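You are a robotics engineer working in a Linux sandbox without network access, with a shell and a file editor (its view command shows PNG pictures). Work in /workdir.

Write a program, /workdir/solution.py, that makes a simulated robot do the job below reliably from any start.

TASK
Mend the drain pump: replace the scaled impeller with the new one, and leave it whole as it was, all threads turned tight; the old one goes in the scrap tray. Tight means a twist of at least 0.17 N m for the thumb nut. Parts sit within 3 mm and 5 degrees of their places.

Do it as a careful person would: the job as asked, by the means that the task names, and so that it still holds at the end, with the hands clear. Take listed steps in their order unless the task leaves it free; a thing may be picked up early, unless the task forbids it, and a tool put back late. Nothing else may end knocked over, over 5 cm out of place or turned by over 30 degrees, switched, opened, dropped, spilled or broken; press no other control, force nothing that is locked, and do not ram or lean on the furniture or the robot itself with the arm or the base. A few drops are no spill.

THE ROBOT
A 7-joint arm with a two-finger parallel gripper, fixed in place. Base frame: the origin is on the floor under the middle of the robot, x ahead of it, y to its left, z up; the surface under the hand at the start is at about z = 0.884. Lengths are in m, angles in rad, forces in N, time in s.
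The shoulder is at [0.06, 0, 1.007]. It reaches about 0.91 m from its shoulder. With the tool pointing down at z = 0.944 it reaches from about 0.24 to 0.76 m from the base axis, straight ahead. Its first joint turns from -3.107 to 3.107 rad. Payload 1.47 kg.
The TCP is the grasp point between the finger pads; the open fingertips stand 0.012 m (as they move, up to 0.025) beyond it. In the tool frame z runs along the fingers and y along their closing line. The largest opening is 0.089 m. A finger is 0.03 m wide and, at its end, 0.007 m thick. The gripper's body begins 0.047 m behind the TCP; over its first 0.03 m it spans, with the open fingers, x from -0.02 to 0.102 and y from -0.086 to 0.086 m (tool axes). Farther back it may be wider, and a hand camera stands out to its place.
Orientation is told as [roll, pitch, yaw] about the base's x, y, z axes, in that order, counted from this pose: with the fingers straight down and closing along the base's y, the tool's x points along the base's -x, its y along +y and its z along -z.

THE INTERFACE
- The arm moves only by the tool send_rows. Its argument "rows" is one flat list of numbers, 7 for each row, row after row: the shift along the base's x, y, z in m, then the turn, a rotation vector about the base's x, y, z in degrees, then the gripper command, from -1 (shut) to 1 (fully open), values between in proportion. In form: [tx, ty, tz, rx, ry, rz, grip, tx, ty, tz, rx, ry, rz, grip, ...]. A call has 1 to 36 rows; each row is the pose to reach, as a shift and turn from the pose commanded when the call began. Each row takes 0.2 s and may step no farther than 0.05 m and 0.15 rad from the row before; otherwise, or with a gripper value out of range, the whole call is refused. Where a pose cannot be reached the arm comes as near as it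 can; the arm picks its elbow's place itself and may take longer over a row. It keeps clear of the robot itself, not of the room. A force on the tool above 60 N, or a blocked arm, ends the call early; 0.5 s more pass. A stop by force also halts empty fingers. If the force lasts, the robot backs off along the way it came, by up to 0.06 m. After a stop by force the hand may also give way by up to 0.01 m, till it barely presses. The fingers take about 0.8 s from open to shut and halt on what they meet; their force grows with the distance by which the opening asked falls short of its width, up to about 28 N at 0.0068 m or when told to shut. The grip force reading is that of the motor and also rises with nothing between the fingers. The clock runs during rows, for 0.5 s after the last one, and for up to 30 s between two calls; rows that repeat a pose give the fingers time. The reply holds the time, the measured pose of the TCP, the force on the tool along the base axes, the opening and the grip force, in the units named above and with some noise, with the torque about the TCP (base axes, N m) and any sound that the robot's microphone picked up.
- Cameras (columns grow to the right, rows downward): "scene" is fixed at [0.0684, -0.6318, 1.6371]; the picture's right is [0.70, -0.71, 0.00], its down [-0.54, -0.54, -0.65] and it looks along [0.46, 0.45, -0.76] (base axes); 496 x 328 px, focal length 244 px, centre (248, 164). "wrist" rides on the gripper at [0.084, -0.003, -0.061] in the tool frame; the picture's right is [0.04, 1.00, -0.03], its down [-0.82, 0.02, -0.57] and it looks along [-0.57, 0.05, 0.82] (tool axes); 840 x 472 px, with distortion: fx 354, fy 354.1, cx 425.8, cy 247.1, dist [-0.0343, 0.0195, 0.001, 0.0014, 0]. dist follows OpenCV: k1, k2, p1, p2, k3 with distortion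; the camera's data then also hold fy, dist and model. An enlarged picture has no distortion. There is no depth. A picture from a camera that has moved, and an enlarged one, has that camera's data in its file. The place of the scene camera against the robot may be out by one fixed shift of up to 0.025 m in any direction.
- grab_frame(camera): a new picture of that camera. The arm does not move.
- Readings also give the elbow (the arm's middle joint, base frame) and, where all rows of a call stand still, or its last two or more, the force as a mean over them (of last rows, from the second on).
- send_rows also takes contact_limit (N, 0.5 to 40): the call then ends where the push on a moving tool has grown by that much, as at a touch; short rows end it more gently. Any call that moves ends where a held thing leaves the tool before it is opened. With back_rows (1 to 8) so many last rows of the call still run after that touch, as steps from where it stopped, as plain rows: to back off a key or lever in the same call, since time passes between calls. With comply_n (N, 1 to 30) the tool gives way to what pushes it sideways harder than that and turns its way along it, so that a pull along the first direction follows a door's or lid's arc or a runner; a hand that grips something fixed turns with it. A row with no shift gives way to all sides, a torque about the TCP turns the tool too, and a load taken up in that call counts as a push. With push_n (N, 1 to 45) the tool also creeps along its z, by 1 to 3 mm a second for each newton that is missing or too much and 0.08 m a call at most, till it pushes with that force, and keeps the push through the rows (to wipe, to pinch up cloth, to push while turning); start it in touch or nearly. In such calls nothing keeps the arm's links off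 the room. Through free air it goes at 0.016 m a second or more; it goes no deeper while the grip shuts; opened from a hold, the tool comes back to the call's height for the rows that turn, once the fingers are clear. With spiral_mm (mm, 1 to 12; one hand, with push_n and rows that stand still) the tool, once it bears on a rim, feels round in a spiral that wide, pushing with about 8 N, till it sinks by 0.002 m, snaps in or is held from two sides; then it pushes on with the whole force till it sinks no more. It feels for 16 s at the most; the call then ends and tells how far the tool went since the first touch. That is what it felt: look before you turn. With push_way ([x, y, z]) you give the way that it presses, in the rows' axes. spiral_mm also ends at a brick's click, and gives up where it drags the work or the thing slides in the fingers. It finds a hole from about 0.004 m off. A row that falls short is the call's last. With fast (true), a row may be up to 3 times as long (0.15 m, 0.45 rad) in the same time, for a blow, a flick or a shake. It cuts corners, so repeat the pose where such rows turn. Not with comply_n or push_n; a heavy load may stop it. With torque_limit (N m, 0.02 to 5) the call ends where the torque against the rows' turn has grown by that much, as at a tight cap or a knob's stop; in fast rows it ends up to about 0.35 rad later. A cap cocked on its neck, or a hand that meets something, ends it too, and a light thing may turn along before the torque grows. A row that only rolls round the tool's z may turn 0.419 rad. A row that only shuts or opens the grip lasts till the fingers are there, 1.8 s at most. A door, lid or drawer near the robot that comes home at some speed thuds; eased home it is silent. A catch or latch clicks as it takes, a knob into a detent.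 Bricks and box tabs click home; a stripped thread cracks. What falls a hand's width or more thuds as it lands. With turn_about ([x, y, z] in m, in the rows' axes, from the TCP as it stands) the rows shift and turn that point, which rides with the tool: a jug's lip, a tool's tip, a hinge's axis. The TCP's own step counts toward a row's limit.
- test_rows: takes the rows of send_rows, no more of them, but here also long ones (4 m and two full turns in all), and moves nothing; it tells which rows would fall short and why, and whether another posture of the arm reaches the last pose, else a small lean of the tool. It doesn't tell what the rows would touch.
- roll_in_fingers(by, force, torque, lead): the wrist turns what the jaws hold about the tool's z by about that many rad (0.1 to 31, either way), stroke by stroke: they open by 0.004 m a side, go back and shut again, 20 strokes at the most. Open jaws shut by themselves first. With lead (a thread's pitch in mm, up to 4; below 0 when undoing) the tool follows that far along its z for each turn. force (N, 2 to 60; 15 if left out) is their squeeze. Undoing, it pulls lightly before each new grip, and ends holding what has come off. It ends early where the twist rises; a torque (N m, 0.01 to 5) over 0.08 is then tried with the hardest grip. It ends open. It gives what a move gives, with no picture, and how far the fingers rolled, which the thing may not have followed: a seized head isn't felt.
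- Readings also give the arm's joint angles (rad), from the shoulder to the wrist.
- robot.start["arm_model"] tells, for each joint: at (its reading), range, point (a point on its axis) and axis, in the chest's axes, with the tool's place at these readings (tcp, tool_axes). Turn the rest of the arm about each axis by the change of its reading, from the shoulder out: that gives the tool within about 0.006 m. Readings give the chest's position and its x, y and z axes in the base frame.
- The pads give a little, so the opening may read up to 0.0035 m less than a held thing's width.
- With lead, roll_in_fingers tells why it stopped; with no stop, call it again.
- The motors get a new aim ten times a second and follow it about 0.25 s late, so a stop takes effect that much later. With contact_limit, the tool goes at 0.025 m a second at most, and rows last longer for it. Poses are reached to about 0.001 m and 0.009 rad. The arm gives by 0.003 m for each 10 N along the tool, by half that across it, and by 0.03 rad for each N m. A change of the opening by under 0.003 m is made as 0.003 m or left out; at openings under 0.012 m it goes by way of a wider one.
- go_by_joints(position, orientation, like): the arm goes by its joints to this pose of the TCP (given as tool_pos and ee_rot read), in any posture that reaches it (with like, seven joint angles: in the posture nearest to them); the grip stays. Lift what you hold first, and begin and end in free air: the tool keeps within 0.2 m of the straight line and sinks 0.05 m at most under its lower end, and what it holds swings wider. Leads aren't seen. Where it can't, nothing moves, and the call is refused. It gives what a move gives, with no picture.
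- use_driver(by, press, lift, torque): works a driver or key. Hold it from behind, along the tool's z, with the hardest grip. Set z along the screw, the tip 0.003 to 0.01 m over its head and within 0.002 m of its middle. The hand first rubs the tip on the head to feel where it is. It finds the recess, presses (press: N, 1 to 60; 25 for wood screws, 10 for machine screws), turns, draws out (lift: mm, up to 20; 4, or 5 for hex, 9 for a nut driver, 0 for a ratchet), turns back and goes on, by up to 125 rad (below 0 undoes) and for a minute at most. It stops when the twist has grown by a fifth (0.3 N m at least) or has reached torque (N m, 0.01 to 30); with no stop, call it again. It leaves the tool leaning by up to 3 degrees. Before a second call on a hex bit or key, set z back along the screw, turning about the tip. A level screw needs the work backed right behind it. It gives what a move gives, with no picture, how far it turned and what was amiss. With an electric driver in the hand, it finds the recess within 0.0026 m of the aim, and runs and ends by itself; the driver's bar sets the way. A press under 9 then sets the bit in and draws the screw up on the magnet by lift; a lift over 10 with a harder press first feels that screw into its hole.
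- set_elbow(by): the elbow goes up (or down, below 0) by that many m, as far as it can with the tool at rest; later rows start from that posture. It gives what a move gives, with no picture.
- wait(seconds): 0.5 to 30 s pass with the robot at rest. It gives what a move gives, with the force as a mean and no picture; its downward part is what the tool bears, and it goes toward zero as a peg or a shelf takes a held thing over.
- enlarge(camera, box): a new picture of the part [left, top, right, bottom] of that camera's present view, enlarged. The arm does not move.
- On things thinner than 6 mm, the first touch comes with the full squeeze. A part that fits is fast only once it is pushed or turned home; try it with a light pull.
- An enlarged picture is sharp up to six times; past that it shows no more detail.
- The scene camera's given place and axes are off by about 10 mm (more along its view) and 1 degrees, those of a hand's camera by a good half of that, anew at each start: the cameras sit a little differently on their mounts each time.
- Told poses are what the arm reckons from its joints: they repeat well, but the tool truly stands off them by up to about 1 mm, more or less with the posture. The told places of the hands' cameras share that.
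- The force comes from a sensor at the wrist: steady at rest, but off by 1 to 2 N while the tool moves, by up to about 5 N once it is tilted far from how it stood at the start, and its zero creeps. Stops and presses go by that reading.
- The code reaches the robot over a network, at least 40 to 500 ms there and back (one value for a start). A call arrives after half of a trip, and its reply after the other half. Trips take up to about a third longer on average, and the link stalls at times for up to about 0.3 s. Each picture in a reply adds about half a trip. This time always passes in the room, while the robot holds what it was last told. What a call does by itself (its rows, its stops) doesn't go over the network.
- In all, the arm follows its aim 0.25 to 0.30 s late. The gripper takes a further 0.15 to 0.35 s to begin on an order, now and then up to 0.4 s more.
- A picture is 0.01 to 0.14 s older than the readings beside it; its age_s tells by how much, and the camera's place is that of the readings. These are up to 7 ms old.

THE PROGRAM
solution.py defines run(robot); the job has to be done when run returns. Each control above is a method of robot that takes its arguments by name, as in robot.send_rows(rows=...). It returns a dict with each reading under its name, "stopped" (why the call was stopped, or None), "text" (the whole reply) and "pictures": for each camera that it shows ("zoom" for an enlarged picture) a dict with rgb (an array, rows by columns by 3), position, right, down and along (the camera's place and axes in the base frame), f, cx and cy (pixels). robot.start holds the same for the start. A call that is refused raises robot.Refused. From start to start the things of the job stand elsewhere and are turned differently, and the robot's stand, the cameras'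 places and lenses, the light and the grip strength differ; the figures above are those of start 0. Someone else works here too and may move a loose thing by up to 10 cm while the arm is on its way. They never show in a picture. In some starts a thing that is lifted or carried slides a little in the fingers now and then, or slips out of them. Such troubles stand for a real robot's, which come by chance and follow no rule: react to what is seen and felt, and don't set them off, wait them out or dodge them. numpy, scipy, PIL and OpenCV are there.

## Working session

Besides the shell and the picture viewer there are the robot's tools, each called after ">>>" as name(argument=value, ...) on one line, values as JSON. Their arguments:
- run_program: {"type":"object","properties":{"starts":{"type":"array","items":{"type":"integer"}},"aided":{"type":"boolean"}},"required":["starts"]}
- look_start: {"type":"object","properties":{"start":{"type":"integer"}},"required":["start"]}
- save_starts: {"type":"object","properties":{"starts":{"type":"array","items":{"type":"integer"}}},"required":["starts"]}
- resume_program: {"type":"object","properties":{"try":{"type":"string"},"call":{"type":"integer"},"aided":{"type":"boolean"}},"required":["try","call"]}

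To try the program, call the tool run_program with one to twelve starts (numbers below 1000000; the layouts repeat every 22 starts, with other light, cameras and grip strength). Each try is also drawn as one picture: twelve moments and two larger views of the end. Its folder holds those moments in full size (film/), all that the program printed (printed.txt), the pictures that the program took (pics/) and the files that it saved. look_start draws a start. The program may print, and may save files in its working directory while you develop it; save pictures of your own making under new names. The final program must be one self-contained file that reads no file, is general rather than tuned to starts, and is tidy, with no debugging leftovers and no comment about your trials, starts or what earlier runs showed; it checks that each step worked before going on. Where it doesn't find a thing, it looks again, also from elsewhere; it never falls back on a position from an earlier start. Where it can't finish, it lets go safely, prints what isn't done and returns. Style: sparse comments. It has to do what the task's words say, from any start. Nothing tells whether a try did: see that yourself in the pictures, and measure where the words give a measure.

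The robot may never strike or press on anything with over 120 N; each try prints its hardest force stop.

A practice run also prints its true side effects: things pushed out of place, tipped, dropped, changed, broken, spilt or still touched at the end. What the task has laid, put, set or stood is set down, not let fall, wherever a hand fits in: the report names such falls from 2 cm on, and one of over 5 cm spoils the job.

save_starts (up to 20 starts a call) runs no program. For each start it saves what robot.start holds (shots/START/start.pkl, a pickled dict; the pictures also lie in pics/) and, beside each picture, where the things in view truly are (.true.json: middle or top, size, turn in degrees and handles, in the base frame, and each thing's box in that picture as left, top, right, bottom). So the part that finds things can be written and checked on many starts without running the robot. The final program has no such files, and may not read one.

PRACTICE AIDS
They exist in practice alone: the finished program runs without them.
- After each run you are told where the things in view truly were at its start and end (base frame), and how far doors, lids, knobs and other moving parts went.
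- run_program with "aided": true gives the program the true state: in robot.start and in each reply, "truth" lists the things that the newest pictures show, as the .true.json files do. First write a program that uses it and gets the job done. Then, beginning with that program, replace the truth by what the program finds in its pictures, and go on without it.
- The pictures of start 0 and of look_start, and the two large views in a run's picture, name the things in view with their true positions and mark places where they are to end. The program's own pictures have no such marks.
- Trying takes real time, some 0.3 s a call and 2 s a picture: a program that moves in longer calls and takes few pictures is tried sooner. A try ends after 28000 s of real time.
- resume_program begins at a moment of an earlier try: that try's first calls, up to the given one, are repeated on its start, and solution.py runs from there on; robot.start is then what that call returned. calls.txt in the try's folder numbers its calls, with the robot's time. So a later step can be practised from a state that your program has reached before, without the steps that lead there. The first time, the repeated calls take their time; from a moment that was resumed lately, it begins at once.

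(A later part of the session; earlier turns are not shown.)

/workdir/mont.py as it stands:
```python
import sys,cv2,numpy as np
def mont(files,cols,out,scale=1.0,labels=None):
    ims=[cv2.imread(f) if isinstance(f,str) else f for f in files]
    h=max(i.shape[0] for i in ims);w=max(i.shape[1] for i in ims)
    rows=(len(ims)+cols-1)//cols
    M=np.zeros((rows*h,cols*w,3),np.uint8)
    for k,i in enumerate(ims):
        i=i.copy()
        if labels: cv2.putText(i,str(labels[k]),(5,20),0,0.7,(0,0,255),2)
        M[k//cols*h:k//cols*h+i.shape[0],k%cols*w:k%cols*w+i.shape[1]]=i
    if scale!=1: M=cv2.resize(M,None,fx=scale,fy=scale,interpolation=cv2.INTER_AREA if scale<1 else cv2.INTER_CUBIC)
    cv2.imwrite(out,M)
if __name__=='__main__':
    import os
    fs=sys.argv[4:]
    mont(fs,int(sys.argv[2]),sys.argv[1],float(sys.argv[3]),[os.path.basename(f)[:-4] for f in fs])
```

View /workdir/view/a.png

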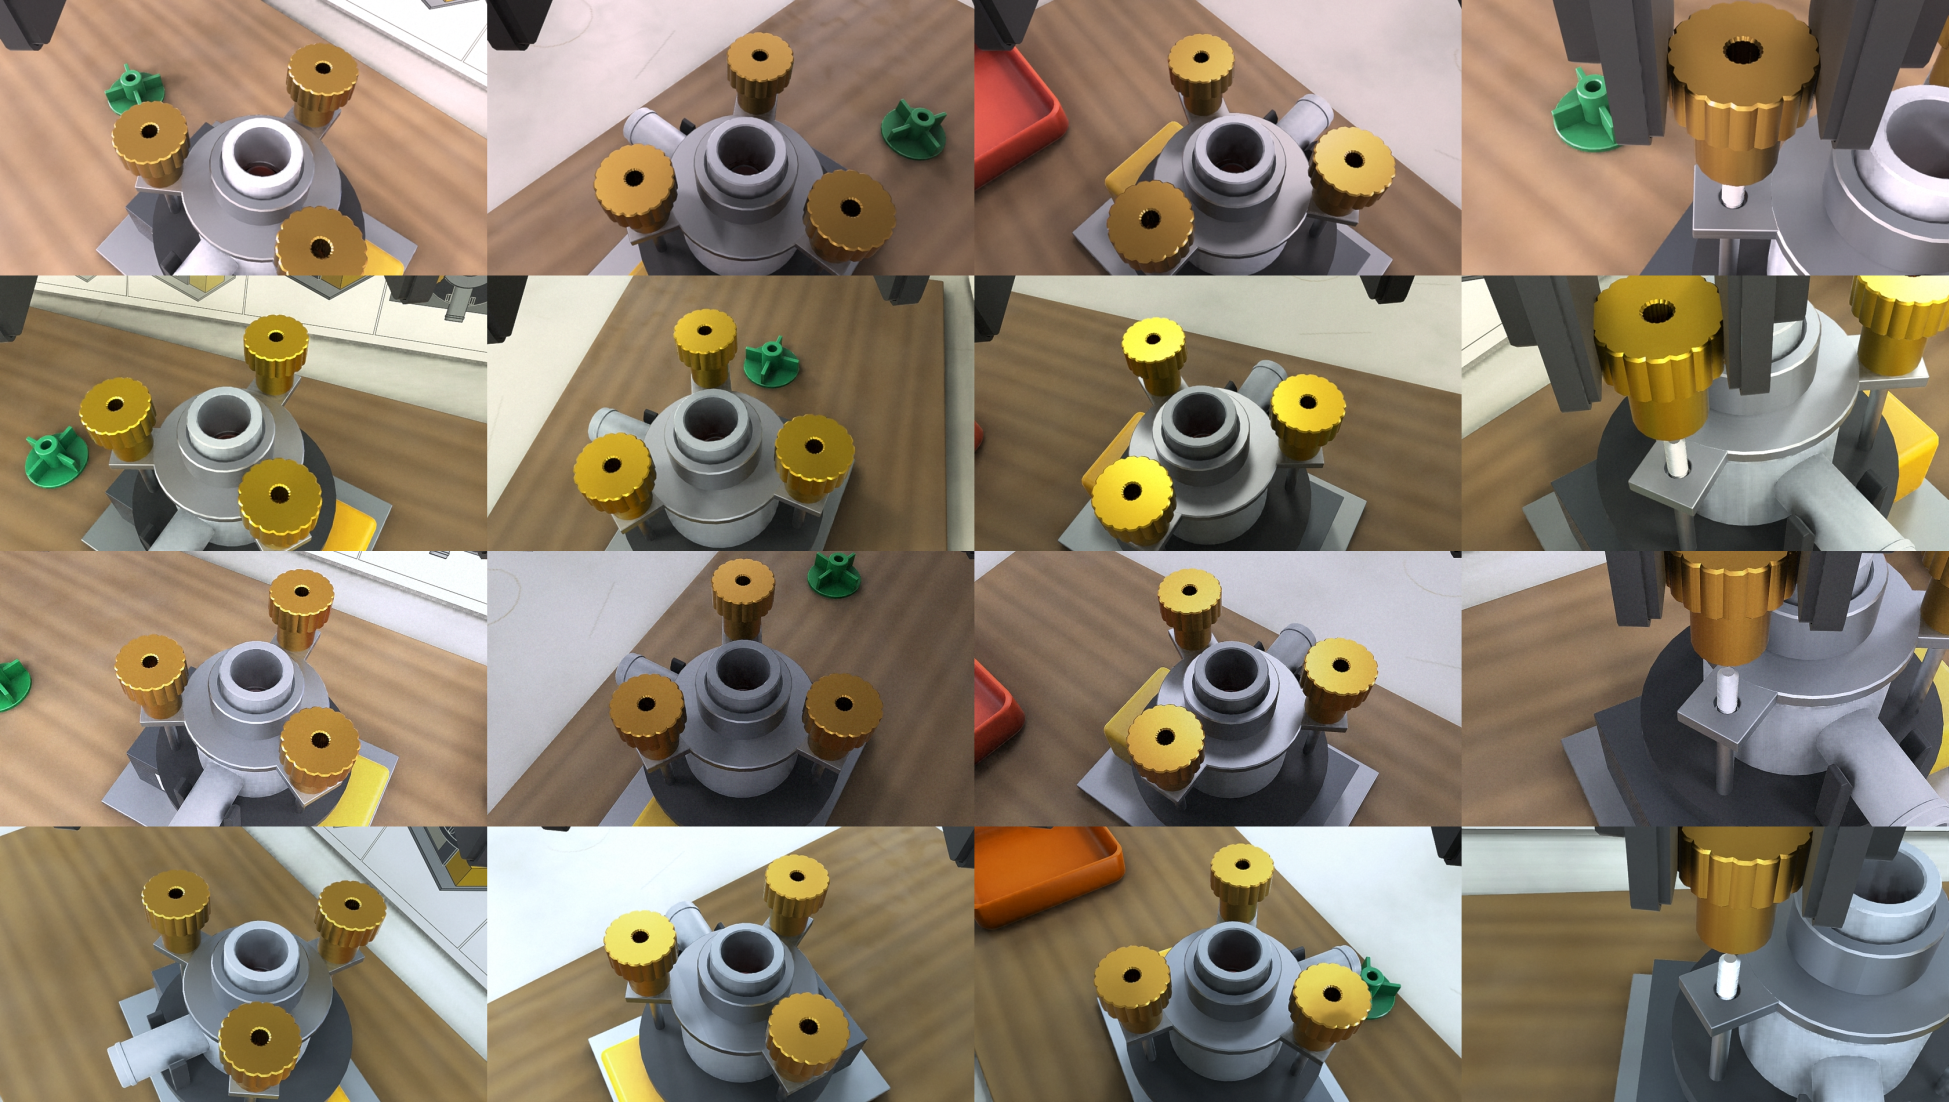

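```bash
mkdir -p /workdir/src && cd /workdir && cat > src/a_cam.py <<'E'
"""Replaces the impeller of the drain pump."""
import itertools

import cv2
import numpy as np
from scipy import ndimage
from scipy.optimize import least_squares
from scipy.spatial.transform import Rotation

UP = np.array([0.0, 0.0, 1.0])
TOOL_DOWN = np.diag([-1.0, 1.0, -1.0])


class Trouble(Exception):
    """A step that did not work."""


def wrap(angle, period=2 * np.pi):
    return (angle + period / 2) % period - period / 2


def turned(vector):
    return Rotation.from_rotvec(vector).as_matrix()


def heading(angle):
    return np.array([np.cos(angle), np.sin(angle), 0.0])


def bearing(vector):
    return float(np.arctan2(vector[1], vector[0]))


def at_height(point, z):
    return np.array([point[0], point[1], z], float)


def apart(a, b):
    return float(np.hypot(a[0] - b[0], a[1] - b[1]))


def tool_axes(yaw, pitch=0.0):
    return turned(UP * yaw) @ turned([0, pitch, 0]) @ TOOL_DOWN


class View:
    """A picture with its camera, corrected by a shift and a turn in the camera's axes."""

    def __init__(self, picture, correction=np.zeros(6)):
        self.picture = picture
        self.rgb = np.asarray(picture["rgb"])
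        axes = np.array([picture["right"], picture["down"], picture["along"]], float).T
        axes = Rotation.from_matrix(axes).as_matrix()
        self.eye = np.array(picture["position"], float) + axes @ correction[:3]
        self.axes = axes @ turned(correction[3:])
        self.focal = np.array([picture["f"], picture.get("fy", picture["f"])], float)
        self.centre = np.array([picture["cx"], picture["cy"]], float) - 0.5
        self.dist = np.array(picture.get("dist", np.zeros(5)), float)

    def pixels(self, points):
        local = (np.asarray(points) - self.eye) @ self.axes
        depth = np.maximum(local[..., 2], 1e-6)
        x, y = np.clip(local[..., 0] / depth, -9, 9), np.clip(local[..., 1] / depth, -9, 9)
        if self.dist.any():
            k1, k2, p1, p2, k3 = self.dist
            r2 = np.minimum(x * x + y * y, 3.5)
            gain = 1 + r2 * (k1 + r2 * (k2 + r2 * k3))
            x, y = (x * gain + 2 * p1 * x * y + p2 * (r2 + 2 * x * x),
                    y * gain + 2 * p2 * x * y + p1 * (r2 + 2 * y * y))
        return np.stack([x, y], -1) * self.focal + self.centre

    def shows(self, pixels, margin=2):
        size = np.array(self.rgb.shape[1::-1])
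        return np.all((pixels >= margin) & (pixels <= size - 1 - margin), -1)

    def slide(self, point, z):
        """The point at height z on the line of sight through the given one."""
        ray = point - self.eye
        return self.eye + ray * (z - self.eye[2]) / ray[2]


class Plan:
    """What a view shows of a level square, redrawn as seen from straight above."""

    def __init__(self, view, middle, half, cell):
        self.view, self.cell = view, cell
        n = int(round(half / cell))
        self.corner = np.array(middle, float) - [n * cell, n * cell, 0]
        x, y = np.meshgrid(*[np.arange(2 * n + 1) * cell] * 2)
        self.points = self.corner + np.stack([x, y, 0 * x], -1)
        pixels = view.pixels(self.points).astype(np.float32)
        self.seen = view.shows(pixels)
        rgb = view.rgb.astype(np.float32)
        blur = 0.4 * cell * view.focal[0] / np.linalg.norm(view.eye - middle)
        if blur > 0.5:
            rgb = cv2.GaussianBlur(rgb, (0, 0), blur)
        self.rgb = cv2.remap(rgb, pixels[..., 0], pixels[..., 1], cv2.INTER_LINEAR,
                             borderMode=cv2.BORDER_REPLICATE)

    def point(self, column, row):
        return self.corner + np.array([column, row, 0]) * self.cell

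    def ring_mean(self, image, inner, outer):
        n = int(outer / self.cell) + 1
        radius = np.hypot(*np.mgrid[-n:n + 1, -n:n + 1])
        kernel = np.clip(outer / self.cell + 0.5 - radius, 0, 1)
        if inner > 0:
            kernel *= np.clip(radius - inner / self.cell + 0.5, 0, 1)
        return cv2.filter2D(image.astype(np.float32), -1, (kernel / kernel.sum()).astype(np.float32))

    def peaks(self, score, spacing, least, most=12):
        size = 2 * int(spacing / self.cell) + 1
        rows, columns = np.nonzero((score >= ndimage.maximum_filter(score, size)) & (score > least) & self.seen)
        order = np.argsort(-score[rows, columns])[:most]
        return [(float(score[rows[i], columns[i]]), self.point(columns[i], rows[i])) for i in order]


def ramp(value, low, high):
    return np.clip((value - low) / (high - low), 0, 1)
E
cat > t_nut.py <<'E'
exec(open('src/a_cam.py').read())
import pickle,glob
from mont import mont
np.set_printoptions(precision=4,suppress=True,linewidth=200)
def brass(rgb):
    r,g,b=np.moveaxis(rgb+4,-1,0)
    return ramp(1-b/r,0.3,0.5)*ramp(g/r,0.42,0.52)*ramp(g/r,1.25,1.1)
def nut_bores(view,middle,half,cell=0.0004):
    plan=Plan(view,middle,half,cell)
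    light=plan.rgb[...,:2].mean(-1)
    face=plan.ring_mean(light,0.0042,0.009)
    score=(1-plan.ring_mean(light,0,0.0016)/(face+2))*plan.ring_mean(brass(plan.rgb),0.0042,0.009)
    return plan.peaks(score,0.008,0.25)
def bore_middle(view,p):
    for _ in range(2):
        plan=Plan(view,p,0.006,0.0001)
        light=cv2.GaussianBlur(plan.rgb[...,:2].mean(-1),(0,0),1)
        r=np.linalg.norm(plan.points-p,axis=-1)
        dark,face=np.percentile(light[r<0.002],30),np.median(light[r>0.0045])
        lab,_=ndimage.label(light<dark+0.4*(face-dark))
        k=np.bincount(lab[r<0.002])[1:].argmax()+1
        m=cv2.moments(cv2.convexHull(np.argwhere(lab==k)[:,::-1].astype(np.float32)))
        p=plan.point(m['m10']/m['m00'],m['m01']/m['m00'])
    return p,np.sqrt(m['m00']/np.pi)*1e-4
ims=[]
for s in (0,9,21,6):
    obs=[];V=[]
    for k in range(4):
        d=pickle.load(open(f'runs/006_start{s}/c{k}.pkl','rb'));v=View(d['pic']);V.append(d)
        N=np.array([at_height(t['centre'],t['foot_top_z'][1]) for t in d['truth'] if t['name']=='thumb nut'])
        pk=nut_bores(v,N.mean(0),0.07);print(s,k,[round(a,2) for a,_ in pk],end=' ')
        P=[bore_middle(v,min([p for _,p in pk[:3]],key=lambda p:apart(p,n))) for n in N];print([round(r*1e3,2) for _,r in P])
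        obs.append(v.pixels([p for p,_ in P]))
        for p,_ in P:
            im=Plan(v,p,0.015,0.0002).rgb[...,::-1].astype(np.uint8).copy();cv2.circle(im,(75,75),61,(0,0,255));im[75,75]=255;ims.append(im)
    def res(x):
        return np.concatenate([(View(d['pic'],x[:6]).pixels(x[6:].reshape(3,3))-o).ravel()/0.7 for d,o in zip(V,obs)]+[x[:3]/0.006,x[3:6]/0.01])
    r=least_squares(res,np.r_[np.zeros(6),N.ravel()],x_scale=0.001)
    print(r.x[:6],(r.x[6:].reshape(3,3)-N).ravel()*1e3,np.std(r.fun[:-6])*.7)
mont(ims,12,'view/a.png')
E
python3 t_nut.py
```

```text
0 0 [0.94, 0.94, 0.83, 0.31, 0.3, 0.26] [np.float64(2.76), np.float64(2.81), np.float64(2.87)]
0 1 [0.98, 0.98, 0.98, 0.51, 0.35] [np.float64(2.86), np.float64(2.88), np.float64(2.95)]
0 2 [0.98, 0.96, 0.93, 0.57, 0.5, 0.46] [np.float64(2.97), np.float64(2.96), np.float64(2.89)]
0 3 [0.97, 0.96, 0.88, 0.45, 0.4, 0.32, 0.28] [np.float64(2.79), np.float64(2.86), np.float64(2.9)]
[ 0.0073  0.0003 -0.0001  0.0083 -0.0036 -0.004 ] [ 4.7664 -4.8982 -9.0818  0.2344  5.9288 -9.6466 -5.9415 -2.7689 -9.479 ] 0.40952919093784235
9 0 [0.9, 0.9, 0.85, 0.47, 0.32, 0.3] [np.float64(2.58), np.float64(2.62), np.float64(2.69)]
9 1 [0.96, 0.96, 0.95, 0.43, 0.33, 0.32] [np.float64(2.68), np.float64(2.65), np.float64(2.71)]
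9 2 [0.98, 0.97, 0.97, 0.59, 0.5, 0.36, 0.34, 0.29, 0.26] [np.float64(2.88), np.float64(2.85), np.float64(2.77)]
9 3 [0.97, 0.92, 0.91, 0.45, 0.36, 0.28, 0.27] [np.float64(2.6), np.float64(2.74), np.float64(2.69)]
[-0.0079 -0.0017 -0.002   0.0007  0.0017  0.0044] [ 1.3934 -0.4682 -5.3702 -0.1102  0.9907 -5.8905 -1.5174 -0.8009 -5.9865] 0.5403952835958769
21 0 [0.92, 0.91, 0.89, 0.42, 0.3] [np.float64(2.73), np.float64(2.82), np.float64(2.82)]
21 1 [0.97, 0.96, 0.95, 0.49, 0.35, 0.3] [np.float64(2.79), np.float64(2.88), np.float64(2.87)]
21 2 [0.98, 0.97, 0.97, 0.56, 0.54, 0.44, 0.34, 0.26] [np.float64(2.97), np.float64(2.91), np.float64(2.88)]
21 3 [0.98, 0.95, 0.94, 0.43, 0.36, 0.31] [np.float64(2.78), np.float64(2.85), np.float64(2.94)]
[ 0.0055  0.0035  0.0038  0.0143 -0.0032 -0.0026] [-1.131   0.8281 12.9753  0.028  -0.7983 12.684   1.047   1.0048 13.1043] 0.5080979610614202
6 0 [0.97, 0.9, 0.89, 0.37, 0.29] [np.float64(2.71), np.float64(2.68), np.float64(2.81)]
6 1 [0.96, 0.96, 0.94, 0.45, 0.42] [np.float64(2.85), np.float64(2.84), np.float64(2.87)]
6 2 [0.98, 0.98, 0.97, 0.49, 0.41, 0.36, 0.34, 0.28] [np.float64(2.87), np.float64(2.93), np.float64(2.82)]
6 3 [0.95, 0.95, 0.93, 0.39, 0.33, 0.3] [np.float64(2.69), np.float64(2.83), np.float64(2.87)]
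[ 0.0047 -0.0055 -0.0061  0.0026  0.0109  0.0013] [ 0.0687 -1.6218  1.7199  1.2485  0.6107  1.1329 -2.3424 -0.5459  0.8709] 0.7508817119896014
```

View /workdir/view/a.png

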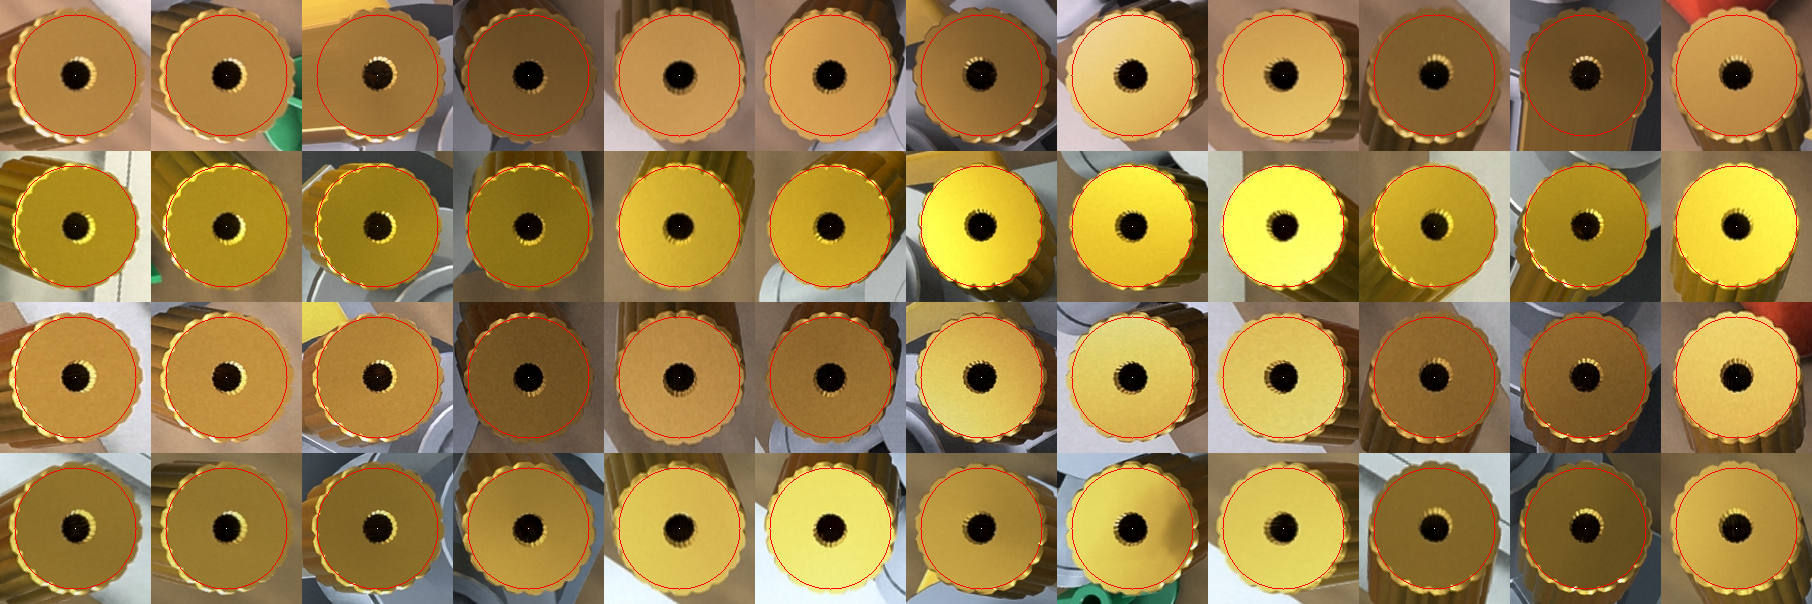

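```bash
cd /workdir && cat > src/c_arm.py <<'E'


WIDEST = 0.089
FINGER = 0.0244  # from the TCP to the tips of nearly shut fingers
ROLL_LIMIT = 2.75


class Arm:
    """Moves the fingertips; the yaw is counted on through whole turns of the wrist."""

    def __init__(self, robot):
        self.robot, self.reading = robot, robot.start
        self.yaw, self.pitch = float(self.reading["ee_rot"][2]), 0.0
        self.aim, self.width = self.tip, WIDEST
        self.correction = np.zeros(6)
        self.lens = robot.start["pictures"]["wrist"]
        view = View(self.lens)
        self.camera_place = self.axes.T @ (view.eye - self.tip)
        self.camera_axes = self.axes.T @ view.axes

    @property
    def axes(self):
        return Rotation.from_euler("xyz", self.reading["ee_rot"]).as_matrix() @ TOOL_DOWN

    @property
    def tip(self):
        return np.array(self.reading["tool_pos"], float) + FINGER * self.axes[:, 2]

    @property
    def force(self):
        return np.array(self.reading.get("mean force", self.reading["wrist_force"]), float)

    @property
    def opening(self):
        return self.reading["opening"]

    def yaw_for(self, roll, place=None):
        """The yaw at which the last joint stands at about this angle."""
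        swing = 0.0 if place is None else wrap(bearing(place) - bearing(self.aim))
        return self.yaw + self.reading["joint angles"][6] - roll + swing

    def go(self, *legs, **options):
        """Runs straight legs; tells whether they were run to their end."""
        poses = []
        here, width = np.array([*self.aim, self.yaw, self.pitch]), self.width
        for leg in legs:
            there = np.array([*leg.get("to", here[:3]), leg.get("yaw", here[3]), leg.get("pitch", here[4])])
            width = leg.get("width", width)
            shift = np.linalg.norm(there[:3] - here[:3]) + FINGER * abs(there[4] - here[4])
            turn = 0.41 if shift == 0 and there[4] == 0 else 0.33 if options.get("fast") else 0.14
            count = max(1, int(np.ceil(max(shift / leg.get("step", 0.04),
                                           np.linalg.norm(there[3:] - here[3:]) / leg.get("turn", turn)))))
            poses += [(here + (there - here) * k / count, width) for k in range(1, count + 1)]
            poses += [(there, width)] * leg.get("hold", 0)
            here = there
        for first in range(0, len(poses), 36):
            if not self._send(poses[first:first + 36], options):
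                return False
        return True

    def _send(self, poses, options):
        before = tool_axes(self.yaw, self.pitch)
        rows = []
        for pose, width in poses:
            axes = tool_axes(*pose[3:])
            rows += [*(pose[:3] - self.aim - FINGER * (axes - before)[:, 2]),
                     *Rotation.from_matrix(axes @ before.T).as_rotvec(degrees=True),
                     np.clip(2 * width / WIDEST - 1, -1, 1)]
        rolled = self.yaw + self.reading["joint angles"][6] - bearing(self.aim)
        way = np.array([[*self.aim, self.yaw, self.pitch]] + [pose for pose, _ in poses])
        self.reading = self.robot.send_rows(rows=[round(float(x), 7) for x in rows], **options)
        whole = not self.reading["stopped"] and "out of reach" not in self.reading["text"]
        end = way[-1]
        if not whole or "push_n" in options:
            rolled += bearing(self.tip)
            felt = [*self.tip, rolled + wrap(self.reading["ee_rot"][2] - rolled), self.reading["ee_rot"][1]]
            end = np.clip(felt, way.min(0), way.max(0))
            if "push_n" in options or np.linalg.norm(end[:3] - self.tip) > 0.003:
                end[:3] = self.tip
        self.aim, self.yaw, self.pitch, self.width = end[:3].copy(), end[3], end[4], poses[-1][1]
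        return whole

    def go_upright(self, place, yaw):
        """Goes by the joints into the posture with the elbow on top."""
        roll = wrap(np.pi + bearing(place) - yaw)
        self.reading = self.robot.go_by_joints(
            position=[float(x) for x in place + FINGER * UP], orientation=[0.0, 0.0, float(wrap(yaw))],
            like=[bearing(place), 0.0, 0.0, 1.4, 0.0, 1.7, float(roll)])
        self.aim, self.yaw, self.pitch = np.array(place, float), yaw, 0.0

    def look(self, camera="wrist"):
        picture = self.robot.grab_frame(camera=camera)["pictures"][camera]
        return View(picture, self.correction) if camera == "wrist" else View(picture)

    def look_at(self, point, radius):
        """An enlarged view of the ball of this radius round the point."""
        right, down, along = (self.axes @ self.camera_axes).T
        view = View(dict(self.lens, position=self.tip + self.axes @ self.camera_place,
                         right=right, down=down, along=along), self.correction)
        size = np.array(view.rgb.shape[1::-1])
        half = np.clip(view.focal[0] * radius / ((point - view.eye) @ view.axes[:, 2]), 40, size[1] / 2)
        middle = np.clip(view.pixels(point), half, size - half)
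        box = [int(x) for x in (*(middle - half), *(middle + half))]
        return View(self.robot.enlarge(camera="wrist", box=box)["pictures"]["zoom"], self.correction)
E
cat > src/dbg.py <<'E'

import pickle as _pk, time as _tm, sys as _sys
np.set_printoptions(precision=4, suppress=True, linewidth=200)
_log = open('log.txt', 'w', buffering=1)
def dbg(*a): print(*a, file=_log)
class Spy:
    def __init__(s, r):
        s.r = r; s.start = r.start; s.Refused = r.Refused; s.n = 0; s.truth = r.start.get('truth'); s.arm = None; s.last = r.start
    def __getattr__(s, name):
        def call(**kw):
            f = _sys._getframe(1); names = []
            while f and f.f_code.co_name != 'run':
                if isinstance(f.f_locals.get('self'), Arm): s.arm = f.f_locals['self']
                elif not f.f_code.co_name.startswith('<'): names.append(f.f_code.co_name)
                f = f.f_back
            try: r = getattr(s.r, name)(**kw)
            except s.Refused as e:
                dbg('REFUSED', name, e); raise
            s.n += 1; who = '<'.join(names[:2])
            if r.get('pictures'):
                s.truth = r.get('truth'); pic = list(r['pictures'].values())[0]; pic['n'] = s.n
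                small = dict(pic, rgb=cv2.imencode('.png', pic['rgb'])[1])
                _pk.dump(dict(pic=small, truth=s.truth, who=who, tip=s.arm.tip, axes=s.arm.axes, corr=s.arm.correction, opening=s.arm.opening, tag=getattr(Spy, 'tag', '')), open('v%03d.pkl' % s.n, 'wb'))
                dbg('#%d' % s.n, name, who, getattr(Spy, 'tag', ''))
            else:
                o = {k: v for k, v in kw.items() if k not in ('rows', 'like', 'position', 'orientation')}
                extra = [l[:110] for l in r['text'].split('\n') if not l.startswith(('t:', 'tool_pos', 'ee_rot', 'wrist_f', 'mean f', 'ft_t', 'opening', 'grip_f', 'joint', 'elbow', 'chest'))]
                dbg('#%d t%.0f' % (s.n, r['t']), who, '' if name == 'send_rows' else name, o or '', 'p %.1f %.1f %.1f' % tuple(np.array(r['tool_pos']) * 1e3 - [0, 0, 24.4]), 'r %.3f %.3f %.2f' % tuple(r['ee_rot']),
                    ('M' if 'mean force' in r else 'F') + ' %.1f %.1f %.1f' % tuple(r.get('mean force', r['wrist_force'])), 'Tz %.2f' % r['ft_torque'][2], 'o %.1f g%.0f' % (r['opening'] * 1e3, r['grip_force']), 'q %.1f %.2f' % (r['joint angles'][2], r['joint angles'][6]), *extra)
            return r
        return call
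    def tr(s, *names):
        dbg('   TRUTH', *['%s %s y%d t%d;' % (t['name'], t['centre'], t['yaw'], t['tilt']) for t in s.truth or [] if t['name'] in names])
E
sed -n '/^def brass/,/^ims=/p' t_nut.py | head -n -1 > src/x_nut.py
cat src/a_cam.py src/x_nut.py src/c_arm.py src/dbg.py > solution.py; cat >> solution.py <<'E'
def run(robot):
    robot=Spy(robot); a=Arm(robot)
    T = {t['name']: t for t in robot.start['truth']}
    N = np.array([at_height(t['centre'],t['foot_top_z'][1]) for t in robot.start['truth'] if t['name']=='thumb nut'])
    c=N.mean(0); az=bearing(c); py=np.radians(T['clamp plate']['yaw']+90)
    a.go_upright(at_height(heading(az)*0.46,1.17),az+0.3)
    a.look()
    V=[];obs=[]
    for q,back,up in ((2.6,0.06,0.10),(1.3,0.03,0.025),(0,-0.02,0.06),(-1.3,0.03,0.05),(-2.6,-0.015,0.025)):
        y=a.yaw_for(q,c); a.go(dict(to=c-heading(y)*back+UP*up,yaw=y,hold=1),fast=True)
        v=a.look_at(c,0.055); V.append(v); a.look()
        pk=nut_bores(v,c,0.07)
        obs.append(v.pixels([bore_middle(v,min([p for _,p in pk[:3]],key=lambda p:apart(p,n)))[0] for n in N]))
    touch=None
    def res(x):
        return np.concatenate([(View(d.picture,x[:6]).pixels(x[6:].reshape(3,3))-o).ravel()/0.7 for d,o in zip(V,obs)]+[x[:3]/0.006,x[3:6]/0.01,[0 if touch is None else (x[8]+0.0005-touch)/0.0001]])
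    r=least_squares(res,np.r_[np.zeros(6),N.ravel()],x_scale=0.001); dbg('CAL',r.x[:6],(r.x[6:].reshape(3,3)-N).ravel()*1e3,np.std(r.fun[:-7])*.7)
    n=r.x[6:9]
    a.go(dict(to=n+UP*0.012,yaw=a.yaw_for(0),width=0.008),fast=True)
    a.go(dict(to=n-UP*0.01,step=0.002),contact_limit=3)
    a.go(dict(to=a.aim-UP*0.001,hold=1)); touch=a.tip[2]
    r=least_squares(res,r.x,x_scale=0.001); dbg('CAL',r.x[:6],(r.x[6:].reshape(3,3)-N).ravel()*1e3,np.std(r.fun[:-7])*.7)
    a.correction=r.x[:6]; N=r.x[6:].reshape(3,3)+UP*0.0005; c=N.mean(0); s=np.mean([apart(n,c) for n in N])/0.0375
    z0=N[:,2].min()-0.1094*s; dbg('SCALE',s,z0,T['new impeller']['foot_top_z'],T['pump housing']['foot_top_z'],N)
    H=lambda h:z0+h*s
    a.go(dict(to=at_height(a.aim,H(0.125))))
    f=heading(py); l=heading(py+np.pi/2)
    imp=np.array(T['new impeller']['centre'])
    spots=[c+f*u+l*v for u,v in ((-0.075,-0.12),(-0.07,-0.18),(-0.075,0.12),(-0.07,0.19),(0.05,0.12),(0.0,0.19),(0.0,0.125),(0.06,0.19))]
    spots=[p for p in spots if apart(p,imp)>0.05]
    def snap(tag,P,rad): Spy.tag=tag; a.look_at(P,rad); Spy.tag=''
    def park(tag,drop,open_to,turn=True):
        p=spots.pop(0); snap('held '+tag,a.tip-UP*0.005,0.03 if tag not in('plate','housing') else 0.055)
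        y=a.yaw_for(2.6,p)
        a.go(dict(to=at_height(p,a.aim[2]),yaw=y),dict(to=at_height(p,z0+drop+0.008)),fast=True)
        snap('low '+tag,a.tip-UP*0.005,0.03 if tag not in('plate','housing') else 0.055)
        a.go(dict(to=at_height(p,z0+drop-0.008),step=0.002),contact_limit=2); dbg('DROP',tag,drop,a.tip[2]-z0)
        a.go(dict(width=open_to),dict(to=a.aim+UP*0.04))
        snap('parked '+tag,a.tip-UP*0.045,0.03 if tag not in('plate','housing') else 0.055)
        a.go(dict(to=at_height(a.aim,H(0.125))))
    for n in N:
        p=at_height(n,H(0.104)+0.0012); y0=a.yaw_for(2.7,p)
        a.go(dict(to=at_height(p,H(0.125)),yaw=y0,width=0.031),fast=True)
        a.go(dict(to=p,step=0.005),contact_limit=5); y0=a.yaw_for(2.75)
        for k in range(7):
            a.go(dict(width=0.031),dict(yaw=y0),dict(width=0),dict(yaw=y0+(5.4 if k<6 else 0.4)))
        a.go(dict(to=p+UP*0.003,hold=2))
        a.go(dict(to=p+UP*0.04,step=0.01))
        park('nut',0.0225*s-0.004,0.034)
    def survey(tag,h):
        for k,(q,back,up,pitch) in enumerate(((2.1,0.0,0.15,0),(0.0,-0.04,0.15,0),(1.05,0,0.125,0))):
            y=a.yaw_for(q,c); y+=wrap(py-y,np.pi/3)
            a.go(dict(to=at_height(c,H(up))-heading(y)*back,yaw=y,width=0.06,hold=1),fast=True)
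            snap(tag,at_height(c,H(h)),0.055)
        snap(tag+' near',at_height(c,H(h)),0.025); robot.tr('pump motor','clamp plate','pump housing','shaft cap','scaled impeller')
    def take(tag,h,w,lift):
        survey('with '+tag,h)
        a.go(dict(width=w)); a.go(dict(to=at_height(c,H(h)),step=0.004),contact_limit=4)
        if a.reading['stopped']: a.go(dict(to=a.aim+UP*0.001))
        a.go(dict(width=0,hold=2)); snap('gripped '+tag,a.tip-UP*0.005,0.03 if tag not in('plate','housing') else 0.055)
        for k in range(5):
            a.go(dict(to=a.aim+UP*0.0015,hold=2))
        snap('raised '+tag,a.tip-UP*0.03,0.06); robot.tr('pump motor','clamp plate','pump housing','shaft cap','scaled impeller')
        a.go(dict(to=at_height(c,H(lift)),step=0.008))
    take('plate',0.0855,0.046,0.13); park('plate',0.0065,0.046)
    take('housing',0.086,0.038,0.15); park('housing',0.041*s,0.038)
    take('cap',0.0705,0.022,0.115); park('cap',0.0025,0.022)
    take('old',0.0615,0.022,0.125)
    spots.insert(0,np.array(T['pump scrap']['top'])); park('old',0.017,0.022)
    survey('bare',0.06)
E
```

```text
(no output)
```

>>> run_program(starts=[0,9,21,6,14,20], aided=true)

```text
start 0: the program ran to its end; ended at 349 s after 182 calls; force stops 0; side effects: pump motor was pushed out of place; pump nut1 was turned back after it was tightened; picture: runs/007_start0/film.png
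truly, at the start (base frame, m): new impeller middle [0.531, -0.337, 0.902], turned 22.0 degrees; pump housing middle [0.411, -0.401, 0.967], turned -128.0 degrees; clamp plate middle [0.432, -0.417, 0.981], turned -128.0 degrees; thumb nut middle [0.455, -0.435, 0.99], turned 60.0 degrees; thumb nut middle [0.431, -0.376, 0.989], turned -128.0 degrees; thumb nut middle [0.391, -0.427, 0.989], turned -128.0 degrees; pump scrap top [0.355, -0.587, 0.897], turned 45.0 degrees
truly, at the end (base frame, m): new impeller middle [0.578, -0.375, 0.902], turned 58.0 degrees; pump housing middle [0.377, -0.343, 0.966], turned 135.0 degrees; clamp plate middle [0.359, -0.361, 0.98], turned 135.0 degrees; thumb nut middle [0.338, -0.381, 0.989], turned -109.0 degrees; thumb nut middle [0.399, -0.364, 0.991], turned 37.0 degrees; thumb nut middle [0.354, -0.319, 0.987], turned 134.0 degrees; pump scrap top [0.354, -0.587, 0.897], turned 45.0 degrees; pump motor middle [0.364, -0.356, 0.938], turned 135.0 degrees; pump parts board middle [0.445, -0.419, 0.888], turned -135.0 degrees; scrap tray middle [0.354, -0.587, 0.905], turned 45.0 degrees; dosing cup middle [0.435, -0.679, 0.917], turned -135.0 degrees; pump leaflet middle [0.69, -0.551, 1.017], turned -134.0 degrees; lantern switch middle [0.736, -0.215, 0.897], turned to -0.0 degrees (shut 0.0, open 60.0); measuring jug middle [0.467, -0.788, 0.949], turned -30.0 degrees; lantern battery lid middle [0.774, -0.241, 0.934], turned to -0.0 degrees (shut 0.0, open 85.0); camping lantern middle [0.822, -0.263, 0.986], turned -119.0 degrees
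truly, parts that move: lantern battery lid turns from 0 (shut) to 85 (open) degrees: -0 at the start, -0 to -0 on the way, -0 at the end; lantern switch turns from 0 (shut) to 60 (open) degrees: -0 at the start, -0 to -0 on the way, -0 at the end

start 9: the program ran to its end; ended at 417 s after 184 calls; force stops 3, the hardest at 60 N; side effects: pump motor was pushed out of place; pump nut2 was turned back after it was tightened; picture: runs/007_start9/film.png
truly, at the start (base frame, m): new impeller middle [0.669, 0.063, 0.907], turned -98.0 degrees; pump housing middle [0.648, -0.056, 0.975], turned -102.0 degrees; clamp plate middle [0.674, -0.062, 0.989], turned -102.0 degrees; thumb nut middle [0.704, -0.068, 0.998], turned -94.0 degrees; thumb nut middle [0.654, -0.023, 0.999], turned 64.0 degrees; thumb nut middle [0.641, -0.089, 0.998], turned -102.0 degrees; pump scrap top [0.708, -0.273, 0.901], turned -1.0 degrees
truly, at the end (base frame, m): new impeller middle [0.732, 0.135, 0.907], turned -82.0 degrees; pump housing middle [0.642, 0.093, 0.975], turned -126.0 degrees; clamp plate middle [0.663, 0.077, 0.989], turned -126.0 degrees; thumb nut middle [0.569, -0.162, 0.91], turned -7.0 degrees; thumb nut middle [0.56, -0.222, 0.91], turned 122.0 degrees; thumb nut middle [0.622, 0.066, 1.002], turned 2.0 degrees; pump scrap top [0.708, -0.273, 0.901], turned -1.0 degrees; pump parts board middle [0.656, -0.076, 0.892], turned -91.0 degrees; pump motor middle [0.658, 0.082, 0.946], turned -126.0 degrees; scrap tray middle [0.708, -0.273, 0.909], turned -1.0 degrees; pump leaflet middle [0.922, 0.003, 1.021], turned -85.0 degrees; dosing cup middle [0.831, -0.269, 0.921], turned -91.0 degrees; peg drawer middle [0.507, 0.006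, 0.737], slid to 0.0609 (shut 0.0, open 0.4); measuring jug middle [0.922, -0.325, 0.953], turned 17.0 degrees; rechargeable battery middle [0.652, 0.316, 0.899], turned -104.0 degrees; lantern switch middle [0.798, 0.296, 0.901], turned to -0.0 degrees (shut 0.0, open 60.0)
truly, parts that move: peg drawer slides from 0 (shut) to 400 (open) mm: 60.9 at the start, 60.9 to 60.9 on the way, 60.9 at the end; lantern battery lid turns from 0 (shut) to 85 (open) degrees: -0 at the start, -0 to -0 on the way, -0 at the end; lantern switch turns from 0 (shut) to 60 (open) degrees: -0 at the start, -0 to -0 on the way, -0 at the end

start 21: the program ran to its end; ended at 376 s after 186 calls; force stops 0; side effects: none; picture: runs/007_start21/film.png
truly, at the start (base frame, m): new impeller middle [0.573, -0.27, 0.889], turned 132.0 degrees; pump housing middle [0.488, -0.414, 0.953], turned -121.0 degrees; clamp plate middle [0.51, -0.427, 0.966], turned -121.0 degrees; thumb nut middle [0.534, -0.442, 0.974], turned -121.0 degrees; thumb nut middle [0.504, -0.388, 0.975], turned -163.0 degrees; thumb nut middle [0.472, -0.441, 0.974], turned -121.0 degrees; pump scrap top [0.479, -0.614, 0.884], turned 52.0 degrees; rechargeable battery middle [0.708, -0.046, 0.883], turned -161.0 degrees; pump motor middle [0.503, -0.424, 0.926], turned -121.0 degrees; rechargeable battery middle [0.738, -0.036, 0.883], turned -161.0 degrees; pump parts board middle [0.527, -0.417, 0.876], turned -121.0 degrees; battery tray middle [0.753, -0.03, 0.88], turned -161.0 degrees; rechargeable battery middle [0.768, -0.025, 0.883], turned -161.0 degrees
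truly, at the end (base frame, m): new impeller middle [0.573, -0.27, 0.889], turned 132.0 degrees; pump housing middle [0.488, -0.414, 0.953], turned -121.0 degrees; clamp plate middle [0.51, -0.427, 0.966], turned -121.0 degrees; thumb nut middle [0.534, -0.442, 0.974], turned -121.0 degrees; thumb nut middle [0.504, -0.388, 0.975], turned -163.0 degrees; thumb nut middle [0.472, -0.441, 0.974], turned -121.0 degrees; pump scrap top [0.479, -0.614, 0.884], turned 52.0 degrees; pump motor middle [0.503, -0.424, 0.926], turned -121.0 degrees; pump parts board middle [0.527, -0.417, 0.876], turned -121.0 degrees; scrap tray middle [0.479, -0.614, 0.892], turned 52.0 degrees; dosing cup middle [0.582, -0.671, 0.904], turned -121.0 degrees; pump leaflet middle [0.806, -0.471, 1.004], turned -122.0 degrees; measuring jug middle [0.617, -0.763, 0.937], turned -3.0 degrees; lantern switch middle [0.803, -0.154, 0.885], turned to -0.0 degrees (shut 0.0, open 60.0); lantern battery lid middle [0.846, -0.169, 0.921], turned to -0.0 degrees (shut 0.0, open 85.0)
truly, parts that move: lantern switch turns from 0 (shut) to 60 (open) degrees: -0 at the start, -0 to -0 on the way, -0 at the end; lantern battery lid turns from 0 (shut) to 85 (open) degrees: -0 at the start, -0 to -0 on the way, -0 at the end

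start 6: the program ran to its end; ended at 312 s after 184 calls; force stops 2, the hardest at 66 N; side effects: pump motor was pushed out of place; the hand isn't clear of pump nut1; pump nut1 was turned back after it was tightened; picture: runs/007_start6/film.png
truly, at the start (base frame, m): new impeller middle [0.434, -0.381, 0.908], turned 173.0 degrees; pump housing middle [0.479, -0.452, 0.976], turned -154.0 degrees; clamp plate middle [0.49, -0.476, 0.99], turned -154.0 degrees; thumb nut middle [0.504, -0.504, 0.999], turned -154.0 degrees; thumb nut middle [0.508, -0.437, 0.999], turned 90.0 degrees; thumb nut middle [0.449, -0.466, 0.999], turned -36.0 degrees; pump scrap top [0.328, -0.614, 0.902], turned -56.0 degrees; pump motor middle [0.487, -0.469, 0.947], turned -154.0 degrees; rechargeable battery middle [0.757, -0.169, 0.9], turned -149.0 degrees; pump parts board middle [0.49, -0.464, 0.894], turned -146.0 degrees; rechargeable battery middle [0.784, -0.152, 0.9], turned -149.0 degrees; battery tray middle [0.798, -0.144, 0.897], turned -149.0 degrees; rechargeable battery middle [0.811, -0.135, 0.9], turned -149.0 degrees; rechargeable battery middle [0.839, -0.119, 0.9], turned -149.0 degrees
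truly, at the end (base frame, m): new impeller middle [0.433, -0.338, 0.904], turned -168.0 degrees; pump housing middle [0.414, -0.419, 0.975], turned 125.0 degrees; clamp plate middle [0.392, -0.434, 0.989], turned 125.0 degrees; thumb nut middle [0.367, -0.452, 0.997], turned 47.0 degrees; thumb nut middle [0.433, -0.445, 1.0], turned -52.0 degrees; thumb nut middle [0.395, -0.391, 0.997], turned -116.0 degrees; pump scrap top [0.328, -0.614, 0.902], turned -56.0 degrees; pump parts board middle [0.49, -0.464, 0.894], turned -146.0 degrees; pump motor middle [0.399, -0.43, 0.946], turned 125.0 degrees; scrap tray middle [0.328, -0.614, 0.911], turned -56.0 degrees; pump leaflet middle [0.703, -0.642, 1.022], turned -149.0 degrees; dosing cup middle [0.43, -0.718, 0.922], turned -146.0 degrees; rechargeable battery middle [0.757, -0.169, 0.9], turned -149.0 degrees
truly, parts that move: lantern battery lid turns from 0 (shut) to 85 (open) degrees: -0 at the start, -0 to -0 on the way, -0 at the end; lantern switch turns from 0 (shut) to 60 (open) degrees: -0 at the start, -0 to -0 on the way, -0 at the end

start 14: the program ran to its end; ended at 335 s after 186 calls; force stops 0; side effects: none; picture: runs/007_start14/film.png
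truly, at the start (base frame, m): new impeller middle [0.538, -0.291, 0.901], turned 75.0 degrees; pump housing middle [0.496, -0.4, 0.965], turned -118.0 degrees; clamp plate middle [0.518, -0.412, 0.978], turned -118.0 degrees; thumb nut middle [0.543, -0.425, 0.986], turned 70.0 degrees; thumb nut middle [0.51, -0.373, 0.986], turned 167.0 degrees; thumb nut middle [0.481, -0.428, 0.987], turned -52.0 degrees; pump scrap top [0.444, -0.603, 0.896], turned 52.0 degrees
truly, at the end (base frame, m): new impeller middle [0.538, -0.291, 0.901], turned 75.0 degrees; pump housing middle [0.495, -0.4, 0.965], turned -118.0 degrees; clamp plate middle [0.609, -0.332, 0.9], turned 152.0 degrees; thumb nut middle [0.389, -0.479, 0.905], turned 134.0 degrees; thumb nut middle [0.366, -0.534, 0.905], turned -141.0 degrees; thumb nut middle [0.538, -0.208, 0.896], turned 72.0 degrees; pump scrap top [0.444, -0.603, 0.896], turned 52.0 degrees; pump motor middle [0.51, -0.408, 0.938], turned -118.0 degrees; pump parts board middle [0.533, -0.418, 0.888], turned -133.0 degrees; scrap tray middle [0.444, -0.603, 0.904], turned 52.0 degrees; dosing cup middle [0.532, -0.679, 0.916], turned -133.0 degrees; pump leaflet middle [0.801, -0.515, 1.016], turned -134.0 degrees; measuring jug middle [0.591, -0.762, 0.948], turned 0.0 degrees; rechargeable battery middle [0.713, -0.049, 0.894], turned 171.0 degrees; rechargeable battery middle [0.745, -0.054, 0.894], turned 171.0 degrees; lantern battery lid middle [0.898, -0.209, 0.933], turned to -0.0 degrees (shut 0.0, open 85.0)
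truly, parts that move: lantern battery lid turns from 0 (shut) to 85 (open) degrees: -0 at the start, -0 to -0 on the way, -0 at the end

start 20: the program ran to its end; ended at 358 s after 184 calls; force stops 1, the hardest at 79 N; side effects: pump motor was pushed out of place; pump nut2 was turned back after it was tightened; picture: runs/007_start20/film.png
truly, at the start (base frame, m): new impeller middle [0.586, -0.347, 0.899], turned 98.0 degrees; pump housing middle [0.499, -0.438, 0.968], turned -134.0 degrees; clamp plate middle [0.518, -0.457, 0.982], turned -134.0 degrees; thumb nut middle [0.54, -0.479, 0.991], turned 28.0 degrees; thumb nut middle [0.522, -0.414, 0.992], turned 138.0 degrees; thumb nut middle [0.475, -0.462, 0.991], turned 39.0 degrees; pump scrap top [0.339, -0.592, 0.894], turned 27.0 degrees
truly, at the end (base frame, m): new impeller middle [0.59, -0.361, 0.899], turned 94.0 degrees; pump housing middle [0.526, -0.322, 0.975], turned 15.0 degrees; clamp plate middle [0.518, -0.294, 0.983], turned 14.0 degrees; thumb nut middle [0.511, -0.263, 0.986], turned 23.0 degrees; thumb nut middle [0.304, -0.533, 0.901], turned 42.0 degrees; thumb nut middle [0.555, -0.311, 1.003], turned -22.0 degrees; pump scrap top [0.345, -0.586, 0.894], turned 28.0 degrees; pump parts board middle [0.495, -0.455, 0.885], turned -150.0 degrees; pump motor middle [0.525, -0.309, 0.942], turned 14.0 degrees; pump leaflet middle [0.7, -0.628, 1.014], turned -150.0 degrees; scrap tray middle [0.345, -0.586, 0.902], turned 28.0 degrees; dosing cup middle [0.42, -0.704, 0.914], turned -150.0 degrees; rechargeable battery middle [0.773, -0.262, 0.892], turned -144.0 degrees; rechargeable battery middle [0.799, -0.243, 0.892], turned -144.0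 degrees; battery tray middle [0.812, -0.234, 0.889], turned -144.0 degrees; rechargeable battery middle [0.825, -0.225, 0.892], turned -144.0 degrees
truly, parts that move: lantern switch turns from 0 (shut) to 60 (open) degrees: -0 at the start, -0 to -0 on the way, -0 at the end; lantern battery lid turns from 0 (shut) to 85 (open) degrees: -0 at the start, -0 to -0 on the way, -0 at the end
```

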